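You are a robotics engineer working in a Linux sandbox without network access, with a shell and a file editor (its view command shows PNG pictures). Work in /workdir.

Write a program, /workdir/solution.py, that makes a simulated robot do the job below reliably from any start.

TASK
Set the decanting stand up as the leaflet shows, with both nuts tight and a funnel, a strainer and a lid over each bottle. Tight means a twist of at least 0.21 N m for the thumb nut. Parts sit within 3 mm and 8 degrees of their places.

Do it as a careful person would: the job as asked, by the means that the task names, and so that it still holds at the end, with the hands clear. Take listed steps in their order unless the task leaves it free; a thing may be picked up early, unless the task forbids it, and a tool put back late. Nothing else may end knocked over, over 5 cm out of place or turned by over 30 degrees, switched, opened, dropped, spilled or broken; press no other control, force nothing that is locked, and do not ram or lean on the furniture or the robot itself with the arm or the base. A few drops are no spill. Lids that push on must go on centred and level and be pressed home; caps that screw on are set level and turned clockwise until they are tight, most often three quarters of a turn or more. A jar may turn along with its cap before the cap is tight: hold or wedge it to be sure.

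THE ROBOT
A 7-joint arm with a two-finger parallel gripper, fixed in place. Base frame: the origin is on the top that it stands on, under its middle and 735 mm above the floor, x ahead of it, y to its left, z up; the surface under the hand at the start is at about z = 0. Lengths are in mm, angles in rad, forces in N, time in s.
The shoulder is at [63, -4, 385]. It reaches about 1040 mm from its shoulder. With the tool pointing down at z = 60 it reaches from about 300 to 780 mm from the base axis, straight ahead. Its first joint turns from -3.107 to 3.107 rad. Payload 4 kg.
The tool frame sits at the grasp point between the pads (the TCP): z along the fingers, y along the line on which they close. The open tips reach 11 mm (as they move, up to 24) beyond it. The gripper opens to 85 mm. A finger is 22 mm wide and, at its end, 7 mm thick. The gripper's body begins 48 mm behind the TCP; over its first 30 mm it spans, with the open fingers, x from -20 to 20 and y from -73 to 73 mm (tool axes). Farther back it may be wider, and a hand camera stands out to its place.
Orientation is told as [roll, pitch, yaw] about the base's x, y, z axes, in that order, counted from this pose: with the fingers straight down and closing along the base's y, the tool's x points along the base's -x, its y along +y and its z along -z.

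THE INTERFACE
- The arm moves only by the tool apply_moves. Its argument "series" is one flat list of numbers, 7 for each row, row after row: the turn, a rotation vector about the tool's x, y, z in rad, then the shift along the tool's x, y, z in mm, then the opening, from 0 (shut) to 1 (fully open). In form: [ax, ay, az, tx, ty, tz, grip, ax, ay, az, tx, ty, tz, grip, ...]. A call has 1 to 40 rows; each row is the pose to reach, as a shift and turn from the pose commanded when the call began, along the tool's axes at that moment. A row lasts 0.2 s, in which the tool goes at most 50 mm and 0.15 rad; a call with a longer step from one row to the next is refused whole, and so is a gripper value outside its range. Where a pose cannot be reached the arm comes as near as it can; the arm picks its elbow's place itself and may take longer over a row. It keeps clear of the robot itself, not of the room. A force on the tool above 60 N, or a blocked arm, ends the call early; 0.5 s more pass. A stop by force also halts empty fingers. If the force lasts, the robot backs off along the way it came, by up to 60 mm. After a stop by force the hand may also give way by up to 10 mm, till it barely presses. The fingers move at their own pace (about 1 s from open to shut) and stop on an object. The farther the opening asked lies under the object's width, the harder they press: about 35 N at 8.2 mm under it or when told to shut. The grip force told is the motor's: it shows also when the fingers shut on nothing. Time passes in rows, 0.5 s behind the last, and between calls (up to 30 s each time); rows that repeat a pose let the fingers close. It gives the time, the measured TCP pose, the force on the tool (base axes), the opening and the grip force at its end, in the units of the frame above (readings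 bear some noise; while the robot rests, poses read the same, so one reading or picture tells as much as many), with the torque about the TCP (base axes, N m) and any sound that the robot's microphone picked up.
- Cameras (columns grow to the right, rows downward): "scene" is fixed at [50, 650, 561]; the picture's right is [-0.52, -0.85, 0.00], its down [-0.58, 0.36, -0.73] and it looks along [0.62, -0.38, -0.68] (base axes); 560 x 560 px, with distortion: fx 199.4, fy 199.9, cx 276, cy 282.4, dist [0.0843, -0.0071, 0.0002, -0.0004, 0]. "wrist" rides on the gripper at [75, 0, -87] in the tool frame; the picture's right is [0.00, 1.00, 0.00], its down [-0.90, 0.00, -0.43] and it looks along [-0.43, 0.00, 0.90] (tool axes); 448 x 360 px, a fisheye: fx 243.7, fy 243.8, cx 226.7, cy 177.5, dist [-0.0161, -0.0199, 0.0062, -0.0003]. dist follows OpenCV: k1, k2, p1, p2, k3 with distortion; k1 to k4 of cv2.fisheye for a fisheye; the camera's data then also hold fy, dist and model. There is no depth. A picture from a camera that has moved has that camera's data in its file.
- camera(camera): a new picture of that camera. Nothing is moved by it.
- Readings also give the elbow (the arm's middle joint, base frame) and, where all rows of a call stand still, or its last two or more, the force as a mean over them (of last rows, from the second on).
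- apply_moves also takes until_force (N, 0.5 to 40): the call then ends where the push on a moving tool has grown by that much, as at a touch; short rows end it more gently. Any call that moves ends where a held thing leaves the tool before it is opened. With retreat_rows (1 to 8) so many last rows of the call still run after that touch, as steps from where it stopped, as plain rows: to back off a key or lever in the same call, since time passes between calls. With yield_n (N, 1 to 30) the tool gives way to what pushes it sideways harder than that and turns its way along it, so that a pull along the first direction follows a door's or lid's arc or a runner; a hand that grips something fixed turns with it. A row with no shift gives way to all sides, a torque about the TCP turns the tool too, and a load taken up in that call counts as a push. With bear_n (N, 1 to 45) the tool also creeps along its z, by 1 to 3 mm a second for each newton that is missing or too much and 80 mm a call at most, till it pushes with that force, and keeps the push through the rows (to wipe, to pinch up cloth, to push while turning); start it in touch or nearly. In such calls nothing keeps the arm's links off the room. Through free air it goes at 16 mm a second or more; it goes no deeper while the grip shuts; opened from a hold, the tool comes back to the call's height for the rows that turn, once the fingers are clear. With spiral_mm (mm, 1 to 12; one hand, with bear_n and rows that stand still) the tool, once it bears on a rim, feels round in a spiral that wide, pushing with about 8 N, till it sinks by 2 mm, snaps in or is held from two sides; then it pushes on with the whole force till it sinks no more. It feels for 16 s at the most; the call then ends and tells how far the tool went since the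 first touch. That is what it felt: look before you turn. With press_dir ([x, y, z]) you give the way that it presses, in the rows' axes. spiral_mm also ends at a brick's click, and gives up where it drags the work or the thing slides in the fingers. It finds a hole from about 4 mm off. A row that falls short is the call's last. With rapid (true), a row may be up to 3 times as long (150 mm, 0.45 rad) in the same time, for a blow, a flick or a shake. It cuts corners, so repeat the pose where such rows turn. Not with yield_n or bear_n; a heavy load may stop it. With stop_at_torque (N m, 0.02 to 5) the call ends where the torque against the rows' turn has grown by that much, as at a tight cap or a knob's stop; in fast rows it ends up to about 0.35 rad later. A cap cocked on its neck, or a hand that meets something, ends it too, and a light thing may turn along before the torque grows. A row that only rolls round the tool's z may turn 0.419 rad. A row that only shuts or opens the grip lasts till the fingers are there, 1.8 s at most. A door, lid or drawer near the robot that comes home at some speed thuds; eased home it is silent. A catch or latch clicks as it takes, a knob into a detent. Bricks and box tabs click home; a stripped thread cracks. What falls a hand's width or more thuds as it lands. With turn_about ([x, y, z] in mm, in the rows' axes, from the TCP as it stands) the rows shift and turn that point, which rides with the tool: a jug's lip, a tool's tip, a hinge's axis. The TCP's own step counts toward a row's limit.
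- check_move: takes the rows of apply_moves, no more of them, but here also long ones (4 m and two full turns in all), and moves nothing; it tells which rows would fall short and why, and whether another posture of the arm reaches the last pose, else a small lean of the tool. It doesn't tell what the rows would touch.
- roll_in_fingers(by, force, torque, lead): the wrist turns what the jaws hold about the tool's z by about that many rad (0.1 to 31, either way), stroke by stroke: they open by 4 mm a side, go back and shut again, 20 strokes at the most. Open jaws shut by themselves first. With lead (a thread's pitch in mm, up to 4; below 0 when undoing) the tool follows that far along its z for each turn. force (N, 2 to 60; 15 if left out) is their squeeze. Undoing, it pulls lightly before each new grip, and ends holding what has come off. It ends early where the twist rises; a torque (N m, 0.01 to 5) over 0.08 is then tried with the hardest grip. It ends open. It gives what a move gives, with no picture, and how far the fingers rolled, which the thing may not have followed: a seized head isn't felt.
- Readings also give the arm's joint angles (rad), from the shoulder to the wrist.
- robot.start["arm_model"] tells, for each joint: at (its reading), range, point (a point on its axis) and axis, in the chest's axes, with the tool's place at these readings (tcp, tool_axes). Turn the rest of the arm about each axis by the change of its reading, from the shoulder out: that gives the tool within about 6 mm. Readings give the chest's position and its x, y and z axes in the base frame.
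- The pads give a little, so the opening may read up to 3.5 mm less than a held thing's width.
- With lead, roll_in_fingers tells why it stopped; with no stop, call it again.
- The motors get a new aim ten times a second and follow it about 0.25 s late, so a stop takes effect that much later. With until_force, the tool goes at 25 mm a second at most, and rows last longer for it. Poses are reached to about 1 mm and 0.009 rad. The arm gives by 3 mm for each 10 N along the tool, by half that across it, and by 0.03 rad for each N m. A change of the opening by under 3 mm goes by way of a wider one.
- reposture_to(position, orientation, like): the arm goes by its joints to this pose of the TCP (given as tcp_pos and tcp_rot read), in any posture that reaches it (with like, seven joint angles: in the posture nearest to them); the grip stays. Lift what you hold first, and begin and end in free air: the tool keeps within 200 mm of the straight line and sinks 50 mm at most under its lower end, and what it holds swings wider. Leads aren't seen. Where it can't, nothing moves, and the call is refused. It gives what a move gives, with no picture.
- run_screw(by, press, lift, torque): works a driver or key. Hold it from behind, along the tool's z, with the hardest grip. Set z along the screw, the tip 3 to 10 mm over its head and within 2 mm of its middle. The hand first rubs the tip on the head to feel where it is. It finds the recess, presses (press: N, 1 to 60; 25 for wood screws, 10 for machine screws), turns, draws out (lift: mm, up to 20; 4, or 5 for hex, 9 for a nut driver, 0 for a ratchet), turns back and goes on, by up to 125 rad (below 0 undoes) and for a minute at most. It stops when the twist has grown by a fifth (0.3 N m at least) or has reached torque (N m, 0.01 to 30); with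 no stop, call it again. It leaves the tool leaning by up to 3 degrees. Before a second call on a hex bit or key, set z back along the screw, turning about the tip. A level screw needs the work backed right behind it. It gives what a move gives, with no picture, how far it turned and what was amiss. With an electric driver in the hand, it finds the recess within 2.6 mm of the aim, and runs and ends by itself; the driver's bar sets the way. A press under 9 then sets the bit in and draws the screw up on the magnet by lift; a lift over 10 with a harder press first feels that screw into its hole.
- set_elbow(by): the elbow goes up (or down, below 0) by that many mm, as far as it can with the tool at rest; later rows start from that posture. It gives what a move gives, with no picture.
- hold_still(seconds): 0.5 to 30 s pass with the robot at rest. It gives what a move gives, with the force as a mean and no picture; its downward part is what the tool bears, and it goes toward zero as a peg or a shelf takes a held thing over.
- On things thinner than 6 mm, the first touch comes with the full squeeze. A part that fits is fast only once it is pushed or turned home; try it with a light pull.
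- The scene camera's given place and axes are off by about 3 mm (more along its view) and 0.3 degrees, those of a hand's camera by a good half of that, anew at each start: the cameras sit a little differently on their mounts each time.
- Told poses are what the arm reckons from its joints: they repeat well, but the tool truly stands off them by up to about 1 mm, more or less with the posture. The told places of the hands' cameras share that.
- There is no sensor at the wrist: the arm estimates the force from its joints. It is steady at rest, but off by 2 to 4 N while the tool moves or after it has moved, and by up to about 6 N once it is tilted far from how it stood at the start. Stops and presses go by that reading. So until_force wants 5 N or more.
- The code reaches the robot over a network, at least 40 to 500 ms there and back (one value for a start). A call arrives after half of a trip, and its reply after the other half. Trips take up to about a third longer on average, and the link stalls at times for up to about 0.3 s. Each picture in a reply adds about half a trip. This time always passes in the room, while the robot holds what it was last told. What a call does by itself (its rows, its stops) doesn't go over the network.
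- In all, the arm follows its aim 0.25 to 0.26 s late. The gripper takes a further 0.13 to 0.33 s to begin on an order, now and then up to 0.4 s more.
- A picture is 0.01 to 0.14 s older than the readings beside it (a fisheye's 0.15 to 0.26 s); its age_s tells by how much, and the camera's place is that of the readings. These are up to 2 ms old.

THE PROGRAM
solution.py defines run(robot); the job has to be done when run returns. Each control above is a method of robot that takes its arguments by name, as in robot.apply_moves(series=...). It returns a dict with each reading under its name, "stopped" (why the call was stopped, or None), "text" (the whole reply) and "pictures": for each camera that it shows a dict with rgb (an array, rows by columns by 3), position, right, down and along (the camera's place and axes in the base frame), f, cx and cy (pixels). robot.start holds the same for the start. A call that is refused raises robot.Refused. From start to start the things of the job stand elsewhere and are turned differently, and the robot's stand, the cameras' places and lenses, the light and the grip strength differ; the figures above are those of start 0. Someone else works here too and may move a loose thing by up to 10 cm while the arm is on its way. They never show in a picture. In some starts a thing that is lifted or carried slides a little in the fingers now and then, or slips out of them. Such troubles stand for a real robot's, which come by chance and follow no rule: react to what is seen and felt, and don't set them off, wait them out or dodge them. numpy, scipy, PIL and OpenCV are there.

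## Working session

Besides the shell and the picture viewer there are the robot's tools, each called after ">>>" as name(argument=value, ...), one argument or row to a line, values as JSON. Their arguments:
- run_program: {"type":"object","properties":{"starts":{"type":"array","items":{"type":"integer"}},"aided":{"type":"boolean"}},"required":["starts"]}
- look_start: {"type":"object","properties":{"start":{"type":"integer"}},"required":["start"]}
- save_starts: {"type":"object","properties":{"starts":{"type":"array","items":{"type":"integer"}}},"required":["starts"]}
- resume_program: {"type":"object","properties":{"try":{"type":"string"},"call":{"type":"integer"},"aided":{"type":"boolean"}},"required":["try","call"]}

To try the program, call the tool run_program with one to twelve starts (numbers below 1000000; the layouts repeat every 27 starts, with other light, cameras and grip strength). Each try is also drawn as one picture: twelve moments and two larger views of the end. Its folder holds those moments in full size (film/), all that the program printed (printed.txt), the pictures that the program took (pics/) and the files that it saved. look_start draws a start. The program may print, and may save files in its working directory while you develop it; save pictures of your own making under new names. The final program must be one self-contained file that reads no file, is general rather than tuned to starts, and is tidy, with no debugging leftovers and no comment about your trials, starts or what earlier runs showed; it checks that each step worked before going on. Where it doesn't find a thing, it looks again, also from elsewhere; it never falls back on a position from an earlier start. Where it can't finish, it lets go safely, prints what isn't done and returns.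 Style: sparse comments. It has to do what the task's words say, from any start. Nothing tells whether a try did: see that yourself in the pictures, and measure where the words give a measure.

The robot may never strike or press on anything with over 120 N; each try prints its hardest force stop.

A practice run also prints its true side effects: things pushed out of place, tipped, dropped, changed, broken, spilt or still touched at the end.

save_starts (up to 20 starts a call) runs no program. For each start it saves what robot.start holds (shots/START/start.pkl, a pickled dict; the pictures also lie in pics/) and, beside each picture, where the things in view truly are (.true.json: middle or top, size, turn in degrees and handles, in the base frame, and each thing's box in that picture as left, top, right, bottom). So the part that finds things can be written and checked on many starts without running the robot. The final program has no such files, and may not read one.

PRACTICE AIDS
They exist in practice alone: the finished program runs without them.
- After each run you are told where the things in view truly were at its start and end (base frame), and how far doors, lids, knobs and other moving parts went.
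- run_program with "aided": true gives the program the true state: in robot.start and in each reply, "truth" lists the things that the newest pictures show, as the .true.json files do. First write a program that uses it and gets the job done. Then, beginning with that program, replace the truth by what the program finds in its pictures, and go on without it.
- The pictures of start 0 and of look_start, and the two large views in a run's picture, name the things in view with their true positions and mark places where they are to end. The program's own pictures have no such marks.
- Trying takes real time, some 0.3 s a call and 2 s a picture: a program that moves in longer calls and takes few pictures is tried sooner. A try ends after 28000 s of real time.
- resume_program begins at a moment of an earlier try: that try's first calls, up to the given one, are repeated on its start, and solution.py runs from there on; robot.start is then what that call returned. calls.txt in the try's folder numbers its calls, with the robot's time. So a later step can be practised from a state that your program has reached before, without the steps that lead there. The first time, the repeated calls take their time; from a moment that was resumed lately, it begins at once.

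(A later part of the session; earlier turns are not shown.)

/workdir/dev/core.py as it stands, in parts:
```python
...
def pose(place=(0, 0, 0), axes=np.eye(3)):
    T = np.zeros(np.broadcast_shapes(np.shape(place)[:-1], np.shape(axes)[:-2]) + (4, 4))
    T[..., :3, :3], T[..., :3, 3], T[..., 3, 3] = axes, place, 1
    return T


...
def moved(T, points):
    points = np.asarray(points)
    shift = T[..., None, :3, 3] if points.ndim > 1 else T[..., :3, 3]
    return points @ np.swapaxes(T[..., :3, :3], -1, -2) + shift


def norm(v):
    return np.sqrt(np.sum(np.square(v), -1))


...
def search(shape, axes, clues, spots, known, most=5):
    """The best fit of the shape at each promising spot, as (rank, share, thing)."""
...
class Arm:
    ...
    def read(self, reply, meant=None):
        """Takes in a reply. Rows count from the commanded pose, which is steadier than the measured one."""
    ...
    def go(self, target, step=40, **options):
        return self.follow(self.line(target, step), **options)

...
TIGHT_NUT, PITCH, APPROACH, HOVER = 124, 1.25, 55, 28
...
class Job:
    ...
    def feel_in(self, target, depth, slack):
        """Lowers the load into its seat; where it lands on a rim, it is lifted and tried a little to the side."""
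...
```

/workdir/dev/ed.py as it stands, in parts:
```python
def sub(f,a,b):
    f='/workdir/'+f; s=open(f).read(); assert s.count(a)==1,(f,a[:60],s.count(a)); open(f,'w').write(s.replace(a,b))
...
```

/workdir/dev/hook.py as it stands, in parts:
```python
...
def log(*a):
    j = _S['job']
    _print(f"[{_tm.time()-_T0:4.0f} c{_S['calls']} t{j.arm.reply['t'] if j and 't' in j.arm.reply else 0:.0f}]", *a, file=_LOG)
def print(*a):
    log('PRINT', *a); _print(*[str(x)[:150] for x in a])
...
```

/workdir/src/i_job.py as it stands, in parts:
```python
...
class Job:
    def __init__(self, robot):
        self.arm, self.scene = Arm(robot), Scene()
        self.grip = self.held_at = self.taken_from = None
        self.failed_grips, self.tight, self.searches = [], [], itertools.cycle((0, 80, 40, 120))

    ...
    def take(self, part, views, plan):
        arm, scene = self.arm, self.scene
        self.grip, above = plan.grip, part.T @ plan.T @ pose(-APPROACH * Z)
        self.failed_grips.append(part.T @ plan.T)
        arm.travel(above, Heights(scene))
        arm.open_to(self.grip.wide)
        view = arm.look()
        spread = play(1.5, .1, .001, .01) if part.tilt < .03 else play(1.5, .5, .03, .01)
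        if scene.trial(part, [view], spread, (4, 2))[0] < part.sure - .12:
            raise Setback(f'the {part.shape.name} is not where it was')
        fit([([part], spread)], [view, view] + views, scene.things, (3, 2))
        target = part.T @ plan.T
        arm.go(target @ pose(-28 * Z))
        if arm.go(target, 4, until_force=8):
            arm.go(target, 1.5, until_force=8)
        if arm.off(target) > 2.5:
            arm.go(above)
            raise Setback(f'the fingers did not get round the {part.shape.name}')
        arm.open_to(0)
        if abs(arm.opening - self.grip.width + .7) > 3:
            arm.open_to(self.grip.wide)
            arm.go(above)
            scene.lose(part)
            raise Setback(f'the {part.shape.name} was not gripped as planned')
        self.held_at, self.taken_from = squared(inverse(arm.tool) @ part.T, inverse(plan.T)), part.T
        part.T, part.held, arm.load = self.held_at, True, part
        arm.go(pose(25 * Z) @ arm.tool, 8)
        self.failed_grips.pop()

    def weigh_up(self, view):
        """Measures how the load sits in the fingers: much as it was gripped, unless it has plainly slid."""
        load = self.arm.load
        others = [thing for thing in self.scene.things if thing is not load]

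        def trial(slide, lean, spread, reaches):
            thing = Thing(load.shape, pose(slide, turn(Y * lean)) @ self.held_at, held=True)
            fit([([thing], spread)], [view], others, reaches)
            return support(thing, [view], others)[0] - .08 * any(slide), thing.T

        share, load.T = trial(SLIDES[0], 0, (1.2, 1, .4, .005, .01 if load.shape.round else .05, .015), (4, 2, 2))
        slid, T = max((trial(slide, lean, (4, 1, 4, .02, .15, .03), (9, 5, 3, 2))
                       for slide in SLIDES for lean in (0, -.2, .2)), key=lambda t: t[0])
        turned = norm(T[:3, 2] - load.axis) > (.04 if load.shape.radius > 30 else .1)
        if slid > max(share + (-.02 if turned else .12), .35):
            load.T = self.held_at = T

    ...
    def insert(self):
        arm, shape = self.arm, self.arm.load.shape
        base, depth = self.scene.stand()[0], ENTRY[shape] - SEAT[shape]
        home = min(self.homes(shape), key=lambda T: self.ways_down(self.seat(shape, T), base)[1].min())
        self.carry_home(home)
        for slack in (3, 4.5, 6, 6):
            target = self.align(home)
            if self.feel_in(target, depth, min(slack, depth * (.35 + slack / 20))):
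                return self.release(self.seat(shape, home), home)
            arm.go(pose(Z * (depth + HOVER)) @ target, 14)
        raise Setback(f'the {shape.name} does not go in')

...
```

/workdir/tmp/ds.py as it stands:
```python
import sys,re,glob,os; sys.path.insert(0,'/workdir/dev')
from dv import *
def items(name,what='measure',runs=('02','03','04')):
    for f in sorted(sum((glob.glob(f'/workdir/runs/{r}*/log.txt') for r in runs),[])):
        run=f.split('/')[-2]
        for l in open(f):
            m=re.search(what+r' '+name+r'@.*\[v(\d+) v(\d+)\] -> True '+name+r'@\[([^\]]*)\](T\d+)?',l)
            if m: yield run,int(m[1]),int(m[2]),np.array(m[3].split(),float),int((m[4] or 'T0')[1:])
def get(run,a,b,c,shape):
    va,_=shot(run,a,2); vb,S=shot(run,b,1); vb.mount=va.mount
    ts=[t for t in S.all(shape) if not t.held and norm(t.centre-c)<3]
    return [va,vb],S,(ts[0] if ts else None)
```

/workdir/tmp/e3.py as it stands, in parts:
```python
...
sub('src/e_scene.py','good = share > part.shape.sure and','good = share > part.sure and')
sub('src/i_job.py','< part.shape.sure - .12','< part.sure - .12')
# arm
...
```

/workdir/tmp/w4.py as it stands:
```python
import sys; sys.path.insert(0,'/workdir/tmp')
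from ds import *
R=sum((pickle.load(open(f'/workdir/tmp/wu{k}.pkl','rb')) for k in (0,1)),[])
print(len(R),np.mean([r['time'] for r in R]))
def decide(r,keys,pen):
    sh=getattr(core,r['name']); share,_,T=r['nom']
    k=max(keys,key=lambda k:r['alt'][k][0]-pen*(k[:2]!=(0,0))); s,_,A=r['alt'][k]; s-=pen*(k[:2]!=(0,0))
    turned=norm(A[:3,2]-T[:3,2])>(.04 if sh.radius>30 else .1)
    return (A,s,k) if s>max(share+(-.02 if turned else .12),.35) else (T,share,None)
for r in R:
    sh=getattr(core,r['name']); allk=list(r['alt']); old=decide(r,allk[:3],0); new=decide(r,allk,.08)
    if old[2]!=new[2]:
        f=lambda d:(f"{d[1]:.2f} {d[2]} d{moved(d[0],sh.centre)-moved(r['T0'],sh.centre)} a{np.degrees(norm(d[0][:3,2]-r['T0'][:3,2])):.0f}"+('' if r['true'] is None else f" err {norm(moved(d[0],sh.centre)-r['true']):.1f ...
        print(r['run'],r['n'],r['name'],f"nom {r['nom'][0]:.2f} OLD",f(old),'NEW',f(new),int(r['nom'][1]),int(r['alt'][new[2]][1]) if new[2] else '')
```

View /workdir/tmp/a.png

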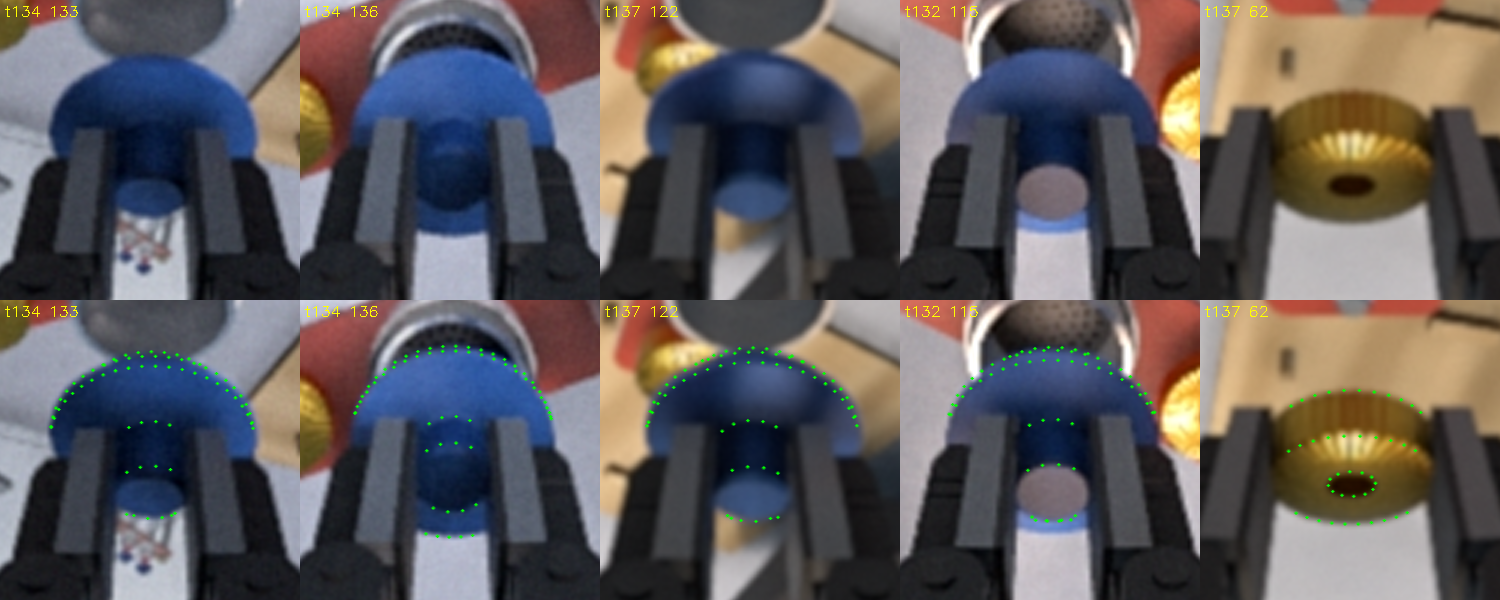

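```bash
cd /workdir && export OPENBLAS_NUM_THREADS=1 && cat > tmp/w6.py <<'E'
exec(open('/workdir/tmp/w4.py').read().split('for r in R:')[0])
R.sort(key=lambda r:r['name'])
for r in R:
    sh=getattr(core,r['name']); allk=list(r['alt']); d=decide(r,allk,.08)
    if d[2]:
        L=open(f"/workdir/runs/{r['run']}/log.txt").read().split(f"weigh_up v{r['n']} ")[1]; m=re.search(r'(feel_in.*-> (.*) err|set_aside|PRINT.*)',L)
        a=lambda T:np.degrees(np.arctan2(T[0,2],-T[2,2]))
        print(r['run'][:3],r['run'][9:],r['n'],r['name'],f"nom {r['nom'][0]:.2f} {d[1]-r['nom'][0]:+.2f} lean {a(r['T0']):.0f}>{a(d[0]):.0f}",(moved(d[0],sh.centre)-moved(r['T0'],sh.centre)).round(1),'' if r['true'] is None else f"err {norm(moved(r['nom'][2],sh.centre)-r['true']):.1f}>{norm(moved(d[0],sh.centre)-r['true']):.1f}",(m[2] or m[1])[:40])
E
python3 tmp/w6.py
```

```text
841 0.4825073121985981
025 117 53 BOTTLE nom 0.36 +0.13 lean -56>-50 [-1.6 -0.5  4. ] err 1.3>4.5 False bottle 10.9 10.6 10.8 10.7 10.8 10
025 117 77 BOTTLE nom 0.28 +0.29 lean -0>0 [-0.6  0.1 27.6] err 26.9>1.3 False bottle 25.2 25.2
025 123 46 BOTTLE nom 0.37 +0.14 lean -124>-123 [-3.4  0.1  4.2] err 0.1>5.4 set_aside
021 28 50 BOTTLE nom 0.57 +0.05 lean -34>-30 [0.  0.2 1.5] err 1.1>0.8 True bottle 9.1 9.1 9.2 9.1 0.9
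021 51 36 BOTTLE nom 0.52 +0.03 lean 90>99 [-6.9  1.5 10.5] err 0.9>13.9 set_aside
025 118 46 BOTTLE nom 0.58 +0.07 lean 67>70 [ 0.4  0.  -2.4] err 0.7>2.9 set_aside
025 121 47 BOTTLE nom 0.35 +0.12 lean -34>-31 [-1.2  0.   1.1] err 1.8>1.5 True bottle -4.0
025 123 51 BOTTLE nom 0.48 +0.04 lean -56>-70 [ 1.  -0.5  3.1] err 1.7>4.2 True bottle 11.5 11.5 11.6 11.6 0.4
029 126 58 BOTTLE nom 0.16 +0.28 lean -11>-11 [-10.4  -0.3 -12.2] err 15.2>2.3 True bottle -2.4
039 136 29 BOTTLE nom 0.52 +0.15 lean 0>1 [-0.1 -0.1 -4.5]  True bottle 9.1 0.6
025 123 109 FUNNEL nom 0.57 +0.01 lean -34>-37 [-0.9 -0.1  3.6] err 0.9>3.0 True funnel -1.0
021 29 115 LID nom 0.54 +0.10 lean -23>-11 [-1.9  0.2  1.8] err 1.7>3.6 True lid 3.2 -2.0
021 34 125 LID nom 0.54 -0.02 lean 45>38 [-0.2  0.1  0.5] err 1.5>1.5 True lid -1.4
021 40 111 LID nom 0.46 +0.08 lean -23>-13 [-0.8 -0.1  0.4] err 0.4>0.7 True lid -0.3
021 42 122 LID nom 0.43 +0.15 lean 0>0 [-1.4 -0.3  2.9] err 0.9>3.6 True lid -3.5
021 51 116 LID nom 0.53 +0.02 lean 0>-9 [-0.4 -0.1  2.2] err 0.6>2.5 True lid -2.4
024 93 130 LID nom 0.40 +0.20 lean 0>-1 [-0.7 -0.1  5.4] err 4.5>2.0 True lid -1.4
029 126 159 LID nom 0.48 +0.11 lean -22>-13 [-1.8 -0.1  1.4] err 0.5>2.2 True lid 3.8 3.7 3.9 3.9 1.2
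038 1039 107 LID nom 0.43 +0.10 lean -23>-13 [-1.7 -0.2  1.2] err 1.1>2.2 True lid -1.0
039 132 115 LID nom 0.56 +0.03 lean 0>-8 [-0.2 -0.1  1.7]  True lid -1.1
021 40 118 LID nom 0.53 +0.07 lean 0>-8 [-0.2 -0.2  1.8] err 0.4>1.6 True lid -1.5
021 42 128 LID nom 0.39 +0.17 lean 0>-1 [-1.2  0.   2.6] err 0.6>3.2 True lid 3.3 3.2 3.3 3.3 -2.9
029 125 155 LID nom 0.47 +0.14 lean 0>-1 [-0.5 -0.1  3.2] err 1.8>2.1 True lid -1.5
038 1039 114 LID nom 0.48 +0.08 lean 0>-9 [-0.3 -0.3  1.9] err 0.7>2.4 True lid -1.6
039 134 133 LID nom 0.39 +0.16 lean -23>-12 [-2.   0.2  2.7]  False lid 8.0 7.7 7.4 7.3 8.0 7.7 7.7 7.
039 137 122 LID nom 0.36 +0.21 lean -23>-11 [-2.5  0.1  2.2]  True lid 2.6
025 110 22 NEST nom 0.75 +0.01 lean -24>-21 [-1.8 -0.1 -0.4] err 0.3>1.4 True nest 1.0
025 112 35 NEST nom 0.66 +0.15 lean 0>-0 [-0.4  0.2 -1.8] err 2.6>0.9 True nest -0.5
021 51 66 NUT nom 0.61 +0.11 lean 11>5 [0.5 0.1 0.7] err 0.7>1.2 True nut -0.2
024 102 70 NUT nom 0.63 +0.12 lean -23>-24 [-1.5  0.   2.1] err 0.8>2.1 True nut -0.4
024 82 61 NUT nom 0.27 +0.41 lean -11>-25 [ 0.8 -0.2 -2.3] err 1.7>1.3 True nut 6.8 1.2
024 84 82 NUT nom 0.42 +0.20 lean 0>3 [-2.6 -0.   4.8] err 2.3>5.0 True nut 1.6
024 95 82 NUT nom 0.57 +0.09 lean 11>5 [-0.2  0.   1. ] err 0.9>1.0 True nut -0.3
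029 125 90 NUT nom 0.40 +0.14 lean -124>-131 [-1.1 -0.   0.8] err 0.9>2.0 set_aside
039 136 61 NUT nom 0.54 +0.20 lean 0>-5 [ 0.2 -0.   1.2]  True nut -0.1
024 84 67 NUT nom 0.35 +0.10 lean -45>-57 [ 3.   0.5 -4.3] err 1.5>5.1 True nut 8.7 1.6
029 120 102 NUT nom 0.60 +0.10 lean 45>37 [-1.2  0.   3. ] err 0.7>2.4 True nut -1.3
039 137 62 NUT nom 0.56 +0.12 lean -22>-22 [-2.9  0.1  4. ]  True nut 5.3 5.6 5.5 5.4 5.3 5.3 5.2 5.3
039 134 42 SLEEVE nom 0.51 +0.25 lean 0>-0 [ 0.2  0.1 12.3]  False sleeve 98.7 96.8 99.6 98.5 99.8 98
029 125 125 STRAINER nom 0.52 +0.14 lean -45>-51 [ 0.2 -0.1  4.6] err 0.5>4.6 set_aside
038 1065 111 STRAINER nom 0.49 +0.21 lean 34>31 [-4.3 -0.2  5.2] err 0.9>6.5 set_aside
024 93 113 STRAINER nom 0.47 +0.20 lean 34>28 [-4.  -0.2  5.5] err 1.4>6.6 set_aside
029 125 144 STRAINER nom 0.61 +0.03 lean 22>44 [-4.8  0.  -1.1] err 0.7>4.7 set_aside
039 137 100 STRAINER nom 0.46 +0.16 lean 22>19 [-0.7  0.1  2.2]  set_aside
```

```bash
cd /workdir && export OPENBLAS_NUM_THREADS=1 && python3 - <<'E'
import sys; sys.path.insert(0,'dev')
from ed import *
sub('src/i_job.py','''"""Measures how the load sits in the fingers: much as it was gripped, unless it has plainly slid."""''','''"""Measures how the load sits in the fingers: much as it was gripped, unless it has plainly slid or was jolted."""''')
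sub('src/i_job.py',"""        if slid > max(share + (-.02 if turned else .12), .35):
""","""        margin = .22 if not self.jolted else 0 if turned else .12
        if slid > max(share + margin, .35):
""")
sub('src/i_job.py',"        self.grip = self.held_at = self.taken_from = None\n","        self.grip = self.held_at = self.taken_from = self.jolted = None\n")
sub('src/i_job.py',"        part.T, part.held, arm.load = self.held_at, True, part\n","        part.T, part.held, arm.load, self.jolted = self.held_at, True, part, False\n")
sub('src/i_job.py',"""            arm.go(pose(Z * (depth + HOVER)) @ target, 14)
""","""            self.jolted = True
            arm.go(pose(Z * (depth + HOVER)) @ target, 14)
""")
E
python3 dev/build.py hook; sed -n '/def weigh_up/,/def ways_down/p' src/i_job.py; cat > tmp/w7.py <<'E'
exec(open('/workdir/tmp/w4.py').read().split('for r in R:')[0])
# low nominal shares, where the margin cannot be met
for r in R:
    sh=getattr(core,r['name']); best=max(v[0]-.08*(k[:2]!=(0,0)) for k,v in r['alt'].items())
    if r['nom'][0]<.36: print(r['run'],r['n'],r['name'],round(r['nom'][0],2),round(best,2),'' if r['true'] is None else (r['true']-moved(r['nom'][2],sh.centre)).round(1))
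E
python3 tmp/w7.py
```

```text
1941 lines
    def weigh_up(self, view):
        """Measures how the load sits in the fingers: much as it was gripped, unless it has plainly slid or was jolted."""
        load = self.arm.load
        others = [thing for thing in self.scene.things if thing is not load]

        def trial(slide, lean, spread, reaches):
            thing = Thing(load.shape, pose(slide, turn(Y * lean)) @ self.held_at, held=True)
            fit([([thing], spread)], [view], others, reaches)
            return support(thing, [view], others)[0] - .08 * any(slide), thing.T

        share, load.T = trial(SLIDES[0], 0, (1.2, 1, .4, .005, .01 if load.shape.round else .05, .015), (4, 2, 2))
        slid, T = max((trial(slide, lean, (4, 1, 4, .02, .15, .03), (9, 5, 3, 2))
                       for slide in SLIDES for lean in (0, -.2, .2)), key=lambda t: t[0])
        turned = norm(T[:3, 2] - load.axis) > (.04 if load.shape.radius > 30 else .1)
        margin = .22 if not self.jolted else 0 if turned else .12
        if slid > max(share + margin, .35):
            load.T = self.held_at = T

    def ways_down(self, goal, base=None):
841 0.4825073121985981
021_start36 120 STRAINER 0.16 0.34 [-9.1  0.6 -3.1]
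024_start82 61 NUT 0.27 0.68 [-0.6 -1.  -1.2]
025_start117 53 BOTTLE 0.36 0.49 [ 1.2 -0.  -0.2]
025_start117 77 BOTTLE 0.28 0.58 [-0.2  0.3 26.9]
024_start84 67 NUT 0.35 0.45 [ 1.5 -0.2  0.3]
025_start121 47 BOTTLE 0.35 0.47 [ 1.5 -1.   0.3]
029_start126 58 BOTTLE 0.16 0.44 [ -7.4   0.1 -13.3]
```

>>> run_program(
  starts=[141,142,143,144,145,146,147,148,149,150,151],
  aided=true,
)

```text
start 141: the program ran to its end; ended at 1242 s after 507 calls; force stops 0; side effects: none; picture: runs/040_start141/film.png
truly, at the start (base frame, mm): steel stand base middle [263.0, 297.0, 70.0], turned 113.0 degrees; bottle nest middle [-92.0, 383.0, 16.0], turned 101.0 degrees; funnel bar middle [-15.0, 285.0, 21.0], turned 0.0 degrees; spacer sleeve middle [60.0, 362.0, 59.0], turned 0.0 degrees; open frosted bottle middle [586.0, 436.0, 14.0], turned -172.0 degrees; cup funnel middle [570.0, 106.0, 31.0], turned 62.0 degrees; strainer cup middle [355.0, 67.0, 15.0], turned 17.0 degrees; dust lid middle [185.0, 124.0, 11.0], turned -57.0 degrees; spacer sleeve middle [0.0, 362.0, 59.0], turned 0.0 degrees; open frosted bottle middle [666.0, 209.0, 40.0], turned 146.0 degrees; cup funnel middle [520.0, 236.0, 39.0], turned -107.0 degrees; strainer cup middle [399.0, 377.0, 23.0], turned -119.0 degrees; dust lid middle [675.0, 334.0, 11.0], turned 3.0 degrees; thumb nut middle [-204.0, 323.0, 7.0], turned -144.0 degrees; thumb nut middle [146.0, 265.0, 7.0], turned -59.0 degrees; second decanting stand parts board middle [495.0, 280.0, 25.0], turned 0.0 degrees
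truly, at the end (base frame, mm): steel stand base middle [263.0, 297.0, 70.0], turned 113.0 degrees; bottle nest middle [263.0, 297.0, 18.0], turned 112.0 degrees; funnel bar middle [263.0, 297.0, 120.0], turned -67.0 degrees; cup funnel middle [251.0, 326.0, 115.0], turned 145.0 degrees; dust lid middle [275.0, 268.0, 160.0], turned 45.0 degrees; spacer sleeve middle [231.0, 373.0, 65.0], turned -105.0 degrees; open frosted bottle middle [251.0, 326.0, 54.0], turned -151.0 degrees; cup funnel middle [275.0, 269.0, 115.0], turned -54.0 degrees; dust lid middle [251.0, 326.0, 160.0], turned 5.0 degrees; thumb nut middle [231.0, 373.0, 131.0], turned 107.0 degrees; thumb nut middle [295.0, 221.0, 131.0], turned -75.0 degrees; decanting stand leaflet middle [224.0, 520.0, 133.0], turned 0.0 degrees; second decanting stand parts board middle [495.0, 280.0, 25.0], turned 0.0 degrees; first decanting stand parts board middle [-15.0, 280.0, 12.0], turned 0.0 degrees
Setback: the bottle slipped out of the fingers
Setback: the bottle is not where it was
The stand is set up.

start 142: the program ran to its end; ended at 1149 s after 463 calls; force stops 0; side effects: none; picture: runs/040_start142/film.png
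truly, at the start (base frame, mm): steel stand base middle [340.0, 313.0, 70.0], turned 0.0 degrees; bottle nest middle [141.0, 260.0, 16.0], turned 1.0 degrees; funnel bar middle [95.0, 343.0, 21.0], turned 1.0 degrees; spacer sleeve middle [168.0, 421.0, 59.0], turned 1.0 degrees; open frosted bottle middle [612.0, 382.0, 48.0], turned 95.0 degrees; cup funnel middle [306.0, 414.0, 31.0], turned 170.0 degrees; strainer cup middle [542.0, 290.0, 23.0], turned 165.0 degrees; dust lid middle [718.0, 451.0, 18.0], turned 95.0 degrees; spacer sleeve middle [108.0, 420.0, 59.0], turned 1.0 degrees; open frosted bottle middle [370.0, 232.0, 40.0], turned 71.0 degrees; cup funnel middle [461.0, 148.0, 31.0], turned -76.0 degrees; strainer cup middle [439.0, 216.0, 15.0], turned -99.0 degrees; dust lid middle [536.0, 103.0, 11.0], turned 156.0 degrees; thumb nut middle [60.0, 564.0, 7.0], turned 60.0 degrees; thumb nut middle [-4.0, 401.0, 15.0], turned -56.0 degrees; second decanting stand parts board middle [604.0, 337.0, 25.0], turned -3.0 degrees
truly, at the end (base frame, mm): steel stand base middle [340.0, 313.0, 70.0], turned 0.0 degrees; bottle nest middle [340.0, 313.0, 18.0], turned 0.0 degrees; funnel bar middle [339.0, 313.0, 120.0], turned 0.0 degrees; spacer sleeve middle [258.0, 313.0, 65.0], turned -58.0 degrees; open frosted bottle middle [372.0, 313.0, 54.0], turned 75.0 degrees; cup funnel middle [309.0, 314.0, 115.0], turned 140.0 degrees; dust lid middle [371.0, 314.0, 160.0], turned 123.0 degrees; spacer sleeve middle [421.0, 313.0, 65.0], turned 11.0 degrees; open frosted bottle middle [310.0, 313.0, 54.0], turned 71.0 degrees; cup funnel middle [370.0, 313.0, 115.0], turned -66.0 degrees; strainer cup middle [308.0, 314.0, 141.0], turned -120.0 degrees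; dust lid middle [308.0, 314.0, 160.0], turned 175.0 degrees; thumb nut middle [422.0, 313.0, 131.0], turned -42.0 degrees; thumb nut middle [258.0, 314.0, 131.0], turned -118.0 degrees; decanting stand leaflet middle [324.0, 581.0, 133.0], turned 1.0 degrees; first decanting stand parts board middle [95.0, 337.0, 12.0], turned 1.0 degrees
Setback: the nut is not where it was
The stand is set up.

start 143: the program ran to its end; ended at 1264 s after 507 calls; force stops 0; side effects: none; picture: runs/040_start143/film.png
truly, at the start (base frame, mm): steel stand base middle [337.0, 275.0, 70.0], turned 3.0 degrees; bottle nest middle [350.0, 145.0, 8.0], turned 4.0 degrees; funnel bar middle [82.0, 257.0, 21.0], turned -9.0 degrees; spacer sleeve middle [168.0, 322.0, 59.0], turned -9.0 degrees; open frosted bottle middle [450.0, 186.0, 40.0], turned -26.0 degrees; cup funnel middle [602.0, 369.0, 26.0], turned 63.0 degrees; strainer cup middle [782.0, 208.0, 15.0], turned 139.0 degrees; dust lid middle [423.0, 370.0, 11.0], turned 163.0 degrees; spacer sleeve middle [109.0, 331.0, 59.0], turned -9.0 degrees; open frosted bottle middle [610.0, 201.0, 48.0], turned -116.0 degrees; cup funnel middle [651.0, 64.0, 31.0], turned -28.0 degrees; strainer cup middle [622.0, 498.0, 15.0], turned 12.0 degrees; dust lid middle [677.0, 282.0, 19.0], turned 140.0 degrees; thumb nut middle [38.0, 428.0, 7.0], turned 19.0 degrees; thumb nut middle [-41.0, 404.0, 7.0], turned -169.0 degrees; second decanting stand parts board middle [595.0, 280.0, 25.0], turned 0.0 degrees
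truly, at the end (base frame, mm): steel stand base middle [337.0, 275.0, 70.0], turned 3.0 degrees; bottle nest middle [338.0, 275.0, 18.0], turned 3.0 degrees; funnel bar middle [338.0, 275.0, 120.0], turned 4.0 degrees; spacer sleeve middle [256.0, 270.0, 65.0], turned -65.0 degrees; open frosted bottle middle [307.0, 273.0, 54.0], turned -32.0 degrees; cup funnel middle [369.0, 277.0, 115.0], turned 64.0 degrees; dust lid middle [307.0, 274.0, 160.0], turned 147.0 degrees; spacer sleeve middle [419.0, 279.0, 65.0], turned 4.0 degrees; open frosted bottle middle [369.0, 276.0, 54.0], turned -94.0 degrees; cup funnel middle [308.0, 273.0, 115.0], turned -15.0 degrees; dust lid middle [368.0, 277.0, 160.0], turned -177.0 degrees; thumb nut middle [256.0, 270.0, 131.0], turned -120.0 degrees; thumb nut middle [419.0, 280.0, 131.0], turned 132.0 degrees; decanting stand leaflet middle [325.0, 515.0, 133.0], turned 1.0 degrees; first decanting stand parts board middle [81.0, 252.0, 12.0], turned -9.0 degrees; second decanting stand parts board middle [595.0, 280.0, 25.0], turned 0.0 degrees
Setback: the nest slipped out of the fingers
The stand is set up.

start 144: the program ran to its end; ended at 1240 s after 529 calls; force stops 0; side effects: none; picture: runs/040_start144/film.png
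truly, at the start (base frame, mm): steel stand base middle [275.0, 287.0, 70.0], turned -2.0 degrees; bottle nest middle [-115.0, 512.0, 8.0], turned 82.0 degrees; funnel bar middle [35.0, 285.0, 21.0], turned 0.0 degrees; spacer sleeve middle [110.0, 362.0, 59.0], turned 0.0 degrees; open frosted bottle middle [385.0, 359.0, 14.0], turned 90.0 degrees; cup funnel middle [273.0, 167.0, 31.0], turned -139.0 degrees; strainer cup middle [639.0, 395.0, 19.0], turned -159.0 degrees; dust lid middle [607.0, 273.0, 19.0], turned -82.0 degrees; spacer sleeve middle [50.0, 362.0, 59.0], turned 0.0 degrees; open frosted bottle middle [554.0, 486.0, 40.0], turned -155.0 degrees; cup funnel middle [714.0, 273.0, 31.0], turned 78.0 degrees; strainer cup middle [725.0, 185.0, 15.0], turned -157.0 degrees; dust lid middle [523.0, 166.0, 19.0], turned 166.0 degrees; thumb nut middle [83.0, 232.0, 15.0], turned -111.0 degrees; decanting stand leaflet middle [268.0, 512.0, 133.0], turned -1.0 degrees; second decanting stand parts board middle [547.0, 270.0, 25.0], turned -1.0 degrees
truly, at the end (base frame, mm): steel stand base middle [275.0, 287.0, 70.0], turned -2.0 degrees; bottle nest middle [275.0, 287.0, 18.0], turned -2.0 degrees; funnel bar middle [275.0, 287.0, 120.0], turned -2.0 degrees; spacer sleeve middle [193.0, 290.0, 65.0], turned -61.0 degrees; open frosted bottle middle [306.0, 286.0, 54.0], turned 37.0 degrees; cup funnel middle [244.0, 288.0, 115.0], turned -152.0 degrees; dust lid middle [306.0, 285.0, 160.0], turned -56.0 degrees; spacer sleeve middle [356.0, 284.0, 65.0], turned -3.0 degrees; open frosted bottle middle [245.0, 288.0, 54.0], turned -156.0 degrees; cup funnel middle [306.0, 285.0, 115.0], turned 77.0 degrees; dust lid middle [244.0, 289.0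, 160.0], turned 174.0 degrees; thumb nut middle [193.0, 289.0, 131.0], turned 125.0 degrees; thumb nut middle [357.0, 284.0, 131.0], turned -167.0 degrees; decanting stand leaflet middle [268.0, 512.0, 133.0], turned -1.0 degrees; first decanting stand parts board middle [35.0, 280.0, 12.0], turned 0.0 degrees; second decanting stand parts board middle [547.0, 270.0, 25.0], turned -1.0 degrees
Setback: the strainer slipped out of the fingers
Setback: the strainer is not where it was
The stand is set up.

start 145: the program ran to its end; ended at 1137 s after 452 calls; force stops 0; side effects: none; picture: runs/040_start145/film.png
truly, at the start (base frame, mm): steel stand base middle [356.0, -24.0, 70.0], turned 47.0 degrees; bottle nest middle [199.0, 86.0, 16.0], turned -45.0 degrees; funnel bar middle [226.0, 177.0, 21.0], turned -45.0 degrees; spacer sleeve middle [334.0, 178.0, 59.0], turned -45.0 degrees; open frosted bottle middle [411.0, -108.0, 40.0], turned 43.0 degrees; cup funnel middle [406.0, -207.0, 17.0], turned 80.0 degrees; strainer cup middle [376.0, -342.0, 15.0], turned -153.0 degrees; dust lid middle [458.0, -380.0, 11.0], turned -151.0 degrees; spacer sleeve middle [291.0, 221.0, 59.0], turned -45.0 degrees; open frosted bottle middle [706.0, -335.0, 40.0], turned 175.0 degrees; cup funnel middle [711.0, -185.0, 39.0], turned 175.0 degrees; strainer cup middle [751.0, -18.0, 15.0], turned 122.0 degrees; dust lid middle [625.0, -226.0, 19.0], turned 28.0 degrees; thumb nut middle [437.0, 90.0, 7.0], turned -152.0 degrees; thumb nut middle [296.0, 347.0, 7.0], turned 45.0 degrees; decanting stand leaflet middle [566.0, 175.0, 133.0], turned -43.0 degrees
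truly, at the end (base frame, mm): steel stand base middle [355.0, -24.0, 70.0], turned 47.0 degrees; bottle nest middle [356.0, -24.0, 18.0], turned -133.0 degrees; funnel bar middle [355.0, -25.0, 120.0], turned -133.0 degrees; spacer sleeve middle [300.0, -84.0, 65.0], turned -37.0 degrees; open frosted bottle middle [335.0, -47.0, 54.0], turned 89.0 degrees; cup funnel middle [334.0, -47.0, 115.0], turned 87.0 degrees; strainer cup middle [334.0, -47.0, 141.0], turned -87.0 degrees; dust lid middle [376.0, -1.0, 160.0], turned -135.0 degrees; spacer sleeve middle [411.0, 36.0, 65.0], turned -129.0 degrees; open frosted bottle middle [377.0, -2.0, 54.0], turned -118.0 degrees; cup funnel middle [377.0, -1.0, 115.0], turned -148.0 degrees; strainer cup middle [377.0, -1.0, 141.0], turned 120.0 degrees; dust lid middle [334.0, -48.0, 160.0], turned 65.0 degrees; thumb nut middle [299.0, -84.0, 131.0], turned 147.0 degrees; thumb nut middle [411.0, 36.0, 131.0], turned -152.0 degrees; decanting stand leaflet middle [566.0, 175.0, 133.0], turned -43.0 degrees
The stand is set up.

start 146: the program ran to its end; ended at 1153 s after 448 calls; force stops 0; side effects: none; picture: runs/040_start146/film.png
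truly, at the start (base frame, mm): steel stand base middle [234.0, 359.0, 70.0], turned -170.0 degrees; bottle nest middle [205.0, 206.0, 8.0], turned 37.0 degrees; funnel bar middle [-15.0, 304.0, 21.0], turned -1.0 degrees; spacer sleeve middle [62.0, 379.0, 59.0], turned -1.0 degrees; open frosted bottle middle [425.0, 54.0, 40.0], turned -77.0 degrees; cup funnel middle [446.0, 123.0, 31.0], turned 147.0 degrees; strainer cup middle [538.0, 333.0, 23.0], turned 133.0 degrees; dust lid middle [444.0, 353.0, 19.0], turned 126.0 degrees; spacer sleeve middle [2.0, 380.0, 59.0], turned -1.0 degrees; open frosted bottle middle [553.0, 140.0, 40.0], turned 76.0 degrees; cup funnel middle [620.0, 442.0, 31.0], turned -19.0 degrees; strainer cup middle [612.0, 345.0, 23.0], turned 115.0 degrees; dust lid middle [373.0, 162.0, 11.0], turned -109.0 degrees; thumb nut middle [-80.0, 448.0, 7.0], turned -88.0 degrees; thumb nut middle [-118.0, 381.0, 15.0], turned -22.0 degrees; decanting stand leaflet middle [281.0, 576.0, 133.0], turned 0.0 degrees
truly, at the end (base frame, mm): steel stand base middle [234.0, 359.0, 70.0], turned -170.0 degrees; bottle nest middle [234.0, 360.0, 18.0], turned 10.0 degrees; funnel bar middle [235.0, 359.0, 120.0], turned 10.0 degrees; spacer sleeve middle [154.0, 345.0, 65.0], turned -61.0 degrees; open frosted bottle middle [204.0, 355.0, 54.0], turned -56.0 degrees; cup funnel middle [204.0, 354.0, 115.0], turned 167.0 degrees; strainer cup middle [204.0, 354.0, 141.0], turned 163.0 degrees; dust lid middle [205.0, 353.0, 160.0], turned 126.0 degrees; spacer sleeve middle [315.0, 374.0, 65.0], turned -1.0 degrees; open frosted bottle middle [265.0, 366.0, 54.0], turned 107.0 degrees; cup funnel middle [265.0, 366.0, 115.0], turned -19.0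 degrees; strainer cup middle [266.0, 365.0, 141.0], turned 145.0 degrees; dust lid middle [266.0, 365.0, 160.0], turned -59.0 degrees; thumb nut middle [153.0, 345.0, 131.0], turned -168.0 degrees; thumb nut middle [315.0, 374.0, 131.0], turned 34.0 degrees; decanting stand leaflet middle [281.0, 576.0, 133.0], turned 0.0 degrees
The stand is set up.

start 147: the program ran to its end; ended at 1386 s after 511 calls; force stops 0; side effects: none; picture: runs/040_start147/film.png
truly, at the start (base frame, mm): steel stand base middle [375.0, 300.0, 70.0], turned 0.0 degrees; bottle nest middle [180.0, 202.0, 16.0], turned 0.0 degrees; funnel bar middle [135.0, 285.0, 21.0], turned 0.0 degrees; spacer sleeve middle [210.0, 362.0, 59.0], turned 0.0 degrees; open frosted bottle middle [798.0, 304.0, 14.0], turned 84.0 degrees; cup funnel middle [539.0, 332.0, 39.0], turned 101.0 degrees; strainer cup middle [772.0, 174.0, 20.0], turned 50.0 degrees; dust lid middle [375.0, 175.0, 11.0], turned 133.0 degrees; spacer sleeve middle [150.0, 362.0, 59.0], turned 0.0 degrees; open frosted bottle middle [471.0, 385.0, 40.0], turned 85.0 degrees; cup funnel middle [664.0, 113.0, 31.0], turned -120.0 degrees; strainer cup middle [523.0, 194.0, 23.0], turned 121.0 degrees; dust lid middle [645.0, 229.0, 19.0], turned -31.0 degrees; thumb nut middle [43.0, 381.0, 15.0], turned 169.0 degrees; thumb nut middle [87.0, 481.0, 7.0], turned -161.0 degrees
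truly, at the end (base frame, mm): steel stand base middle [375.0, 300.0, 70.0], turned 0.0 degrees; bottle nest middle [376.0, 301.0, 18.0], turned 0.0 degrees; funnel bar middle [376.0, 300.0, 120.0], turned 0.0 degrees; spacer sleeve middle [294.0, 300.0, 65.0], turned -59.0 degrees; open frosted bottle middle [407.0, 302.0, 54.0], turned -105.0 degrees; cup funnel middle [345.0, 300.0, 115.0], turned 92.0 degrees; dust lid middle [344.0, 300.0, 160.0], turned 124.0 degrees; spacer sleeve middle [457.0, 301.0, 65.0], turned 1.0 degrees; open frosted bottle middle [345.0, 301.0, 54.0], turned 66.0 degrees; cup funnel middle [407.0, 301.0, 115.0], turned -99.0 degrees; strainer cup middle [344.0, 300.0, 141.0], turned 122.0 degrees; dust lid middle [407.0, 300.0, 160.0], turned -40.0 degrees; thumb nut middle [293.0, 300.0, 131.0], turned 77.0 degrees; thumb nut middle [457.0, 301.0, 131.0], turned 90.0 degrees; decanting stand leaflet middle [362.0, 527.0, 133.0], turned 2.0 degrees; first decanting stand parts board middle [135.0, 280.0, 12.0], turned 0.0 degrees
The stand is set up.

start 148: the program ran to its end; ended at 1374 s after 444 calls; force stops 0; side effects: none; picture: runs/040_start148/film.png
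truly, at the start (base frame, mm): steel stand base middle [347.0, 144.0, 70.0], turned -162.0 degrees; bottle nest middle [141.0, 232.0, 16.0], turned -44.0 degrees; funnel bar middle [165.0, 323.0, 21.0], turned -44.0 degrees; spacer sleeve middle [273.0, 327.0, 59.0], turned -44.0 degrees; open frosted bottle middle [661.0, 33.0, 40.0], turned 11.0 degrees; cup funnel middle [546.0, 4.0, 23.0], turned -34.0 degrees; strainer cup middle [371.0, -165.0, 15.0], turned -93.0 degrees; dust lid middle [454.0, 82.0, 15.0], turned 32.0 degrees; spacer sleeve middle [229.0, 369.0, 59.0], turned -44.0 degrees; open frosted bottle middle [691.0, -125.0, 40.0], turned 149.0 degrees; cup funnel middle [238.0, -35.0, 31.0], turned 174.0 degrees; strainer cup middle [604.0, -107.0, 23.0], turned 133.0 degrees; dust lid middle [416.0, -52.0, 19.0], turned 35.0 degrees; thumb nut middle [14.0, 401.0, 7.0], turned 125.0 degrees; thumb nut middle [109.0, 525.0, 7.0], turned -26.0 degrees; second decanting stand parts board middle [513.0, -46.0, 25.0], turned -45.0 degrees
truly, at the end (base frame, mm): steel stand base middle [347.0, 144.0, 70.0], turned -163.0 degrees; bottle nest middle [347.0, 144.0, 18.0], turned 17.0 degrees; funnel bar middle [347.0, 144.0, 120.0], turned 17.0 degrees; spacer sleeve middle [269.0, 119.0, 65.0], turned -86.0 degrees; open frosted bottle middle [318.0, 135.0, 54.0], turned 68.0 degrees; cup funnel middle [376.0, 153.0, 115.0], turned 124.0 degrees; strainer cup middle [317.0, 135.0, 141.0], turned -36.0 degrees; dust lid middle [317.0, 135.0, 160.0], turned 98.0 degrees; spacer sleeve middle [424.0, 168.0, 65.0], turned -76.0 degrees; open frosted bottle middle [376.0, 154.0, 54.0], turned -174.0 degrees; cup funnel middle [317.0, 135.0, 115.0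], turned 160.0 degrees; dust lid middle [375.0, 153.0, 160.0], turned 72.0 degrees; thumb nut middle [425.0, 168.0, 131.0], turned 61.0 degrees; thumb nut middle [268.0, 119.0, 131.0], turned -105.0 degrees; decanting stand leaflet middle [537.0, 288.0, 133.0], turned -44.0 degrees; first decanting stand parts board middle [162.0, 319.0, 12.0], turned -44.0 degrees
The stand is set up.

start 149: the program ran to its end; ended at 1330 s after 551 calls; force stops 0; side effects: none; picture: runs/040_start149/film.png
truly, at the start (base frame, mm): steel stand base middle [392.0, 296.0, 70.0], turned -3.0 degrees; bottle nest middle [180.0, 202.0, 16.0], turned 0.0 degrees; funnel bar middle [135.0, 285.0, 21.0], turned 0.0 degrees; spacer sleeve middle [210.0, 362.0, 59.0], turned 0.0 degrees; open frosted bottle middle [405.0, 142.0, 40.0], turned -101.0 degrees; cup funnel middle [570.0, 104.0, 31.0], turned 138.0 degrees; strainer cup middle [437.0, 201.0, 15.0], turned -112.0 degrees; dust lid middle [787.0, 420.0, 15.0], turned -20.0 degrees; spacer sleeve middle [150.0, 362.0, 59.0], turned 0.0 degrees; open frosted bottle middle [591.0, 368.0, 48.0], turned -160.0 degrees; cup funnel middle [740.0, 46.0, 31.0], turned -39.0 degrees; strainer cup middle [665.0, 468.0, 15.0], turned 122.0 degrees; dust lid middle [650.0, 102.0, 11.0], turned 141.0 degrees; thumb nut middle [74.0, 488.0, 7.0], turned -111.0 degrees; thumb nut middle [15.0, 397.0, 12.0], turned 66.0 degrees; decanting stand leaflet middle [374.0, 529.0, 133.0], turned 1.0 degrees
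truly, at the end (base frame, mm): steel stand base middle [392.0, 296.0, 70.0], turned -3.0 degrees; bottle nest middle [392.0, 297.0, 18.0], turned -3.0 degrees; funnel bar middle [392.0, 297.0, 120.0], turned -2.0 degrees; spacer sleeve middle [311.0, 300.0, 65.0], turned -62.0 degrees; open frosted bottle middle [361.0, 299.0, 54.0], turned -94.0 degrees; cup funnel middle [361.0, 298.0, 115.0], turned 156.0 degrees; dust lid middle [422.0, 296.0, 160.0], turned -13.0 degrees; spacer sleeve middle [474.0, 292.0, 65.0], turned -3.0 degrees; open frosted bottle middle [423.0, 296.0, 54.0], turned -159.0 degrees; cup funnel middle [423.0, 296.0, 115.0], turned -19.0 degrees; dust lid middle [361.0, 298.0, 160.0], turned 158.0 degrees; thumb nut middle [310.0, 300.0, 131.0], turned 164.0 degrees; thumb nut middle [474.0, 293.0, 131.0], turned -141.0 degrees; decanting stand leaflet middle [374.0, 529.0, 133.0], turned 1.0 degrees; first decanting stand parts board middle [135.0, 280.0, 12.0], turned 0.0 degrees
Setback: the strainer is not where it was
Setback: the strainer slipped out of the fingers
The stand is set up.

start 150: the program ran to its end; ended at 1241 s after 506 calls; force stops 0; side effects: none; picture: runs/040_start150/film.png
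truly, at the start (base frame, mm): steel stand base middle [400.0, 154.0, 70.0], turned -87.0 degrees; bottle nest middle [290.0, 160.0, 8.0], turned 114.0 degrees; funnel bar middle [135.0, 335.0, 21.0], turned 0.0 degrees; spacer sleeve middle [210.0, 412.0, 59.0], turned 0.0 degrees; open frosted bottle middle [811.0, 410.0, 14.0], turned -92.0 degrees; cup funnel middle [575.0, 110.0, 31.0], turned -13.0 degrees; strainer cup middle [497.0, 122.0, 15.0], turned 141.0 degrees; dust lid middle [312.0, 297.0, 11.0], turned -74.0 degrees; spacer sleeve middle [150.0, 412.0, 59.0], turned 0.0 degrees; open frosted bottle middle [538.0, 382.0, 48.0], turned -130.0 degrees; cup funnel middle [743.0, 172.0, 31.0], turned 32.0 degrees; strainer cup middle [764.0, 307.0, 23.0], turned 25.0 degrees; dust lid middle [440.0, 300.0, 11.0], turned -59.0 degrees; thumb nut middle [123.0, 529.0, 7.0], turned -74.0 degrees; thumb nut middle [-30.0, 337.0, 7.0], turned 108.0 degrees; second decanting stand parts board middle [647.0, 337.0, 25.0], turned 3.0 degrees
truly, at the end (base frame, mm): steel stand base middle [400.0, 154.0, 70.0], turned -88.0 degrees; bottle nest middle [400.0, 154.0, 18.0], turned 92.0 degrees; funnel bar middle [399.0, 154.0, 120.0], turned -88.0 degrees; spacer sleeve middle [403.0, 73.0, 65.0], turned -7.0 degrees; open frosted bottle middle [401.0, 124.0, 54.0], turned 148.0 degrees; cup funnel middle [401.0, 123.0, 115.0], turned 40.0 degrees; strainer cup middle [400.0, 123.0, 141.0], turned 163.0 degrees; dust lid middle [400.0, 122.0, 160.0], turned -62.0 degrees; spacer sleeve middle [396.0, 236.0, 65.0], turned -98.0 degrees; open frosted bottle middle [399.0, 185.0, 54.0], turned -157.0 degrees; cup funnel middle [398.0, 185.0, 115.0], turned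 83.0 degrees; strainer cup middle [397.0, 185.0, 141.0], turned 77.0 degrees; dust lid middle [398.0, 185.0, 160.0], turned -77.0 degrees; thumb nut middle [396.0, 236.0, 131.0], turned -114.0 degrees; thumb nut middle [403.0, 72.0, 131.0], turned 108.0 degrees; first decanting stand parts board middle [135.0, 330.0, 12.0], turned 0.0 degrees
The stand is set up.

start 151: the program ran to its end; ended at 1330 s after 515 calls; force stops 0; side effects: none; picture: runs/040_start151/film.png
truly, at the start (base frame, mm): steel stand base middle [452.0, 247.0, 70.0], turned -77.0 degrees; bottle nest middle [220.0, 252.0, 16.0], turned 5.0 degrees; funnel bar middle [168.0, 331.0, 21.0], turned 5.0 degrees; spacer sleeve middle [235.0, 414.0, 59.0], turned 5.0 degrees; open frosted bottle middle [633.0, 359.0, 48.0], turned -131.0 degrees; cup funnel middle [788.0, 82.0, 31.0], turned -75.0 degrees; strainer cup middle [735.0, 240.0, 23.0], turned 36.0 degrees; dust lid middle [825.0, 422.0, 16.0], turned 27.0 degrees; spacer sleeve middle [175.0, 409.0, 59.0], turned 5.0 degrees; open frosted bottle middle [835.0, 298.0, 40.0], turned 83.0 degrees; cup funnel middle [739.0, 513.0, 31.0], turned -144.0 degrees; strainer cup middle [660.0, 220.0, 23.0], turned 80.0 degrees; dust lid middle [603.0, 138.0, 11.0], turned -143.0 degrees; thumb nut middle [151.0, 543.0, 7.0], turned 49.0 degrees; thumb nut middle [362.0, 396.0, 7.0], turned 66.0 degrees; second decanting stand parts board middle [695.0, 330.0, 25.0], turned 0.0 degrees
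truly, at the end (base frame, mm): steel stand base middle [452.0, 247.0, 70.0], turned -77.0 degrees; bottle nest middle [453.0, 248.0, 18.0], turned -77.0 degrees; funnel bar middle [453.0, 248.0, 120.0], turned -77.0 degrees; cup funnel middle [460.0, 218.0, 115.0], turned -12.0 degrees; strainer cup middle [445.0, 278.0, 141.0], turned -22.0 degrees; dust lid middle [444.0, 278.0, 160.0], turned 9.0 degrees; spacer sleeve middle [434.0, 327.0, 65.0], turned -82.0 degrees; cup funnel middle [446.0, 278.0, 115.0], turned 109.0 degrees; strainer cup middle [460.0, 218.0, 141.0], turned 113.0 degrees; dust lid middle [460.0, 218.0, 160.0], turned -100.0 degrees; thumb nut middle [433.0, 327.0, 131.0], turned -103.0 degrees; thumb nut middle [471.0, 168.0, 131.0], turned 30.0 degrees; second decanting stand parts board middle [695.0, 330.0, 25.0], turned 0.0 degrees; decanting stand leaflet middle [448.0, 579.0, 133.0], turned 1.0 degrees; first decanting stand parts board middle [168.0, 326.0, 12.0], turned 5.0 degrees
Setback: the bottle slipped out of the fingers
Setback: the nut was not gripped as planned
The stand is set up.
```

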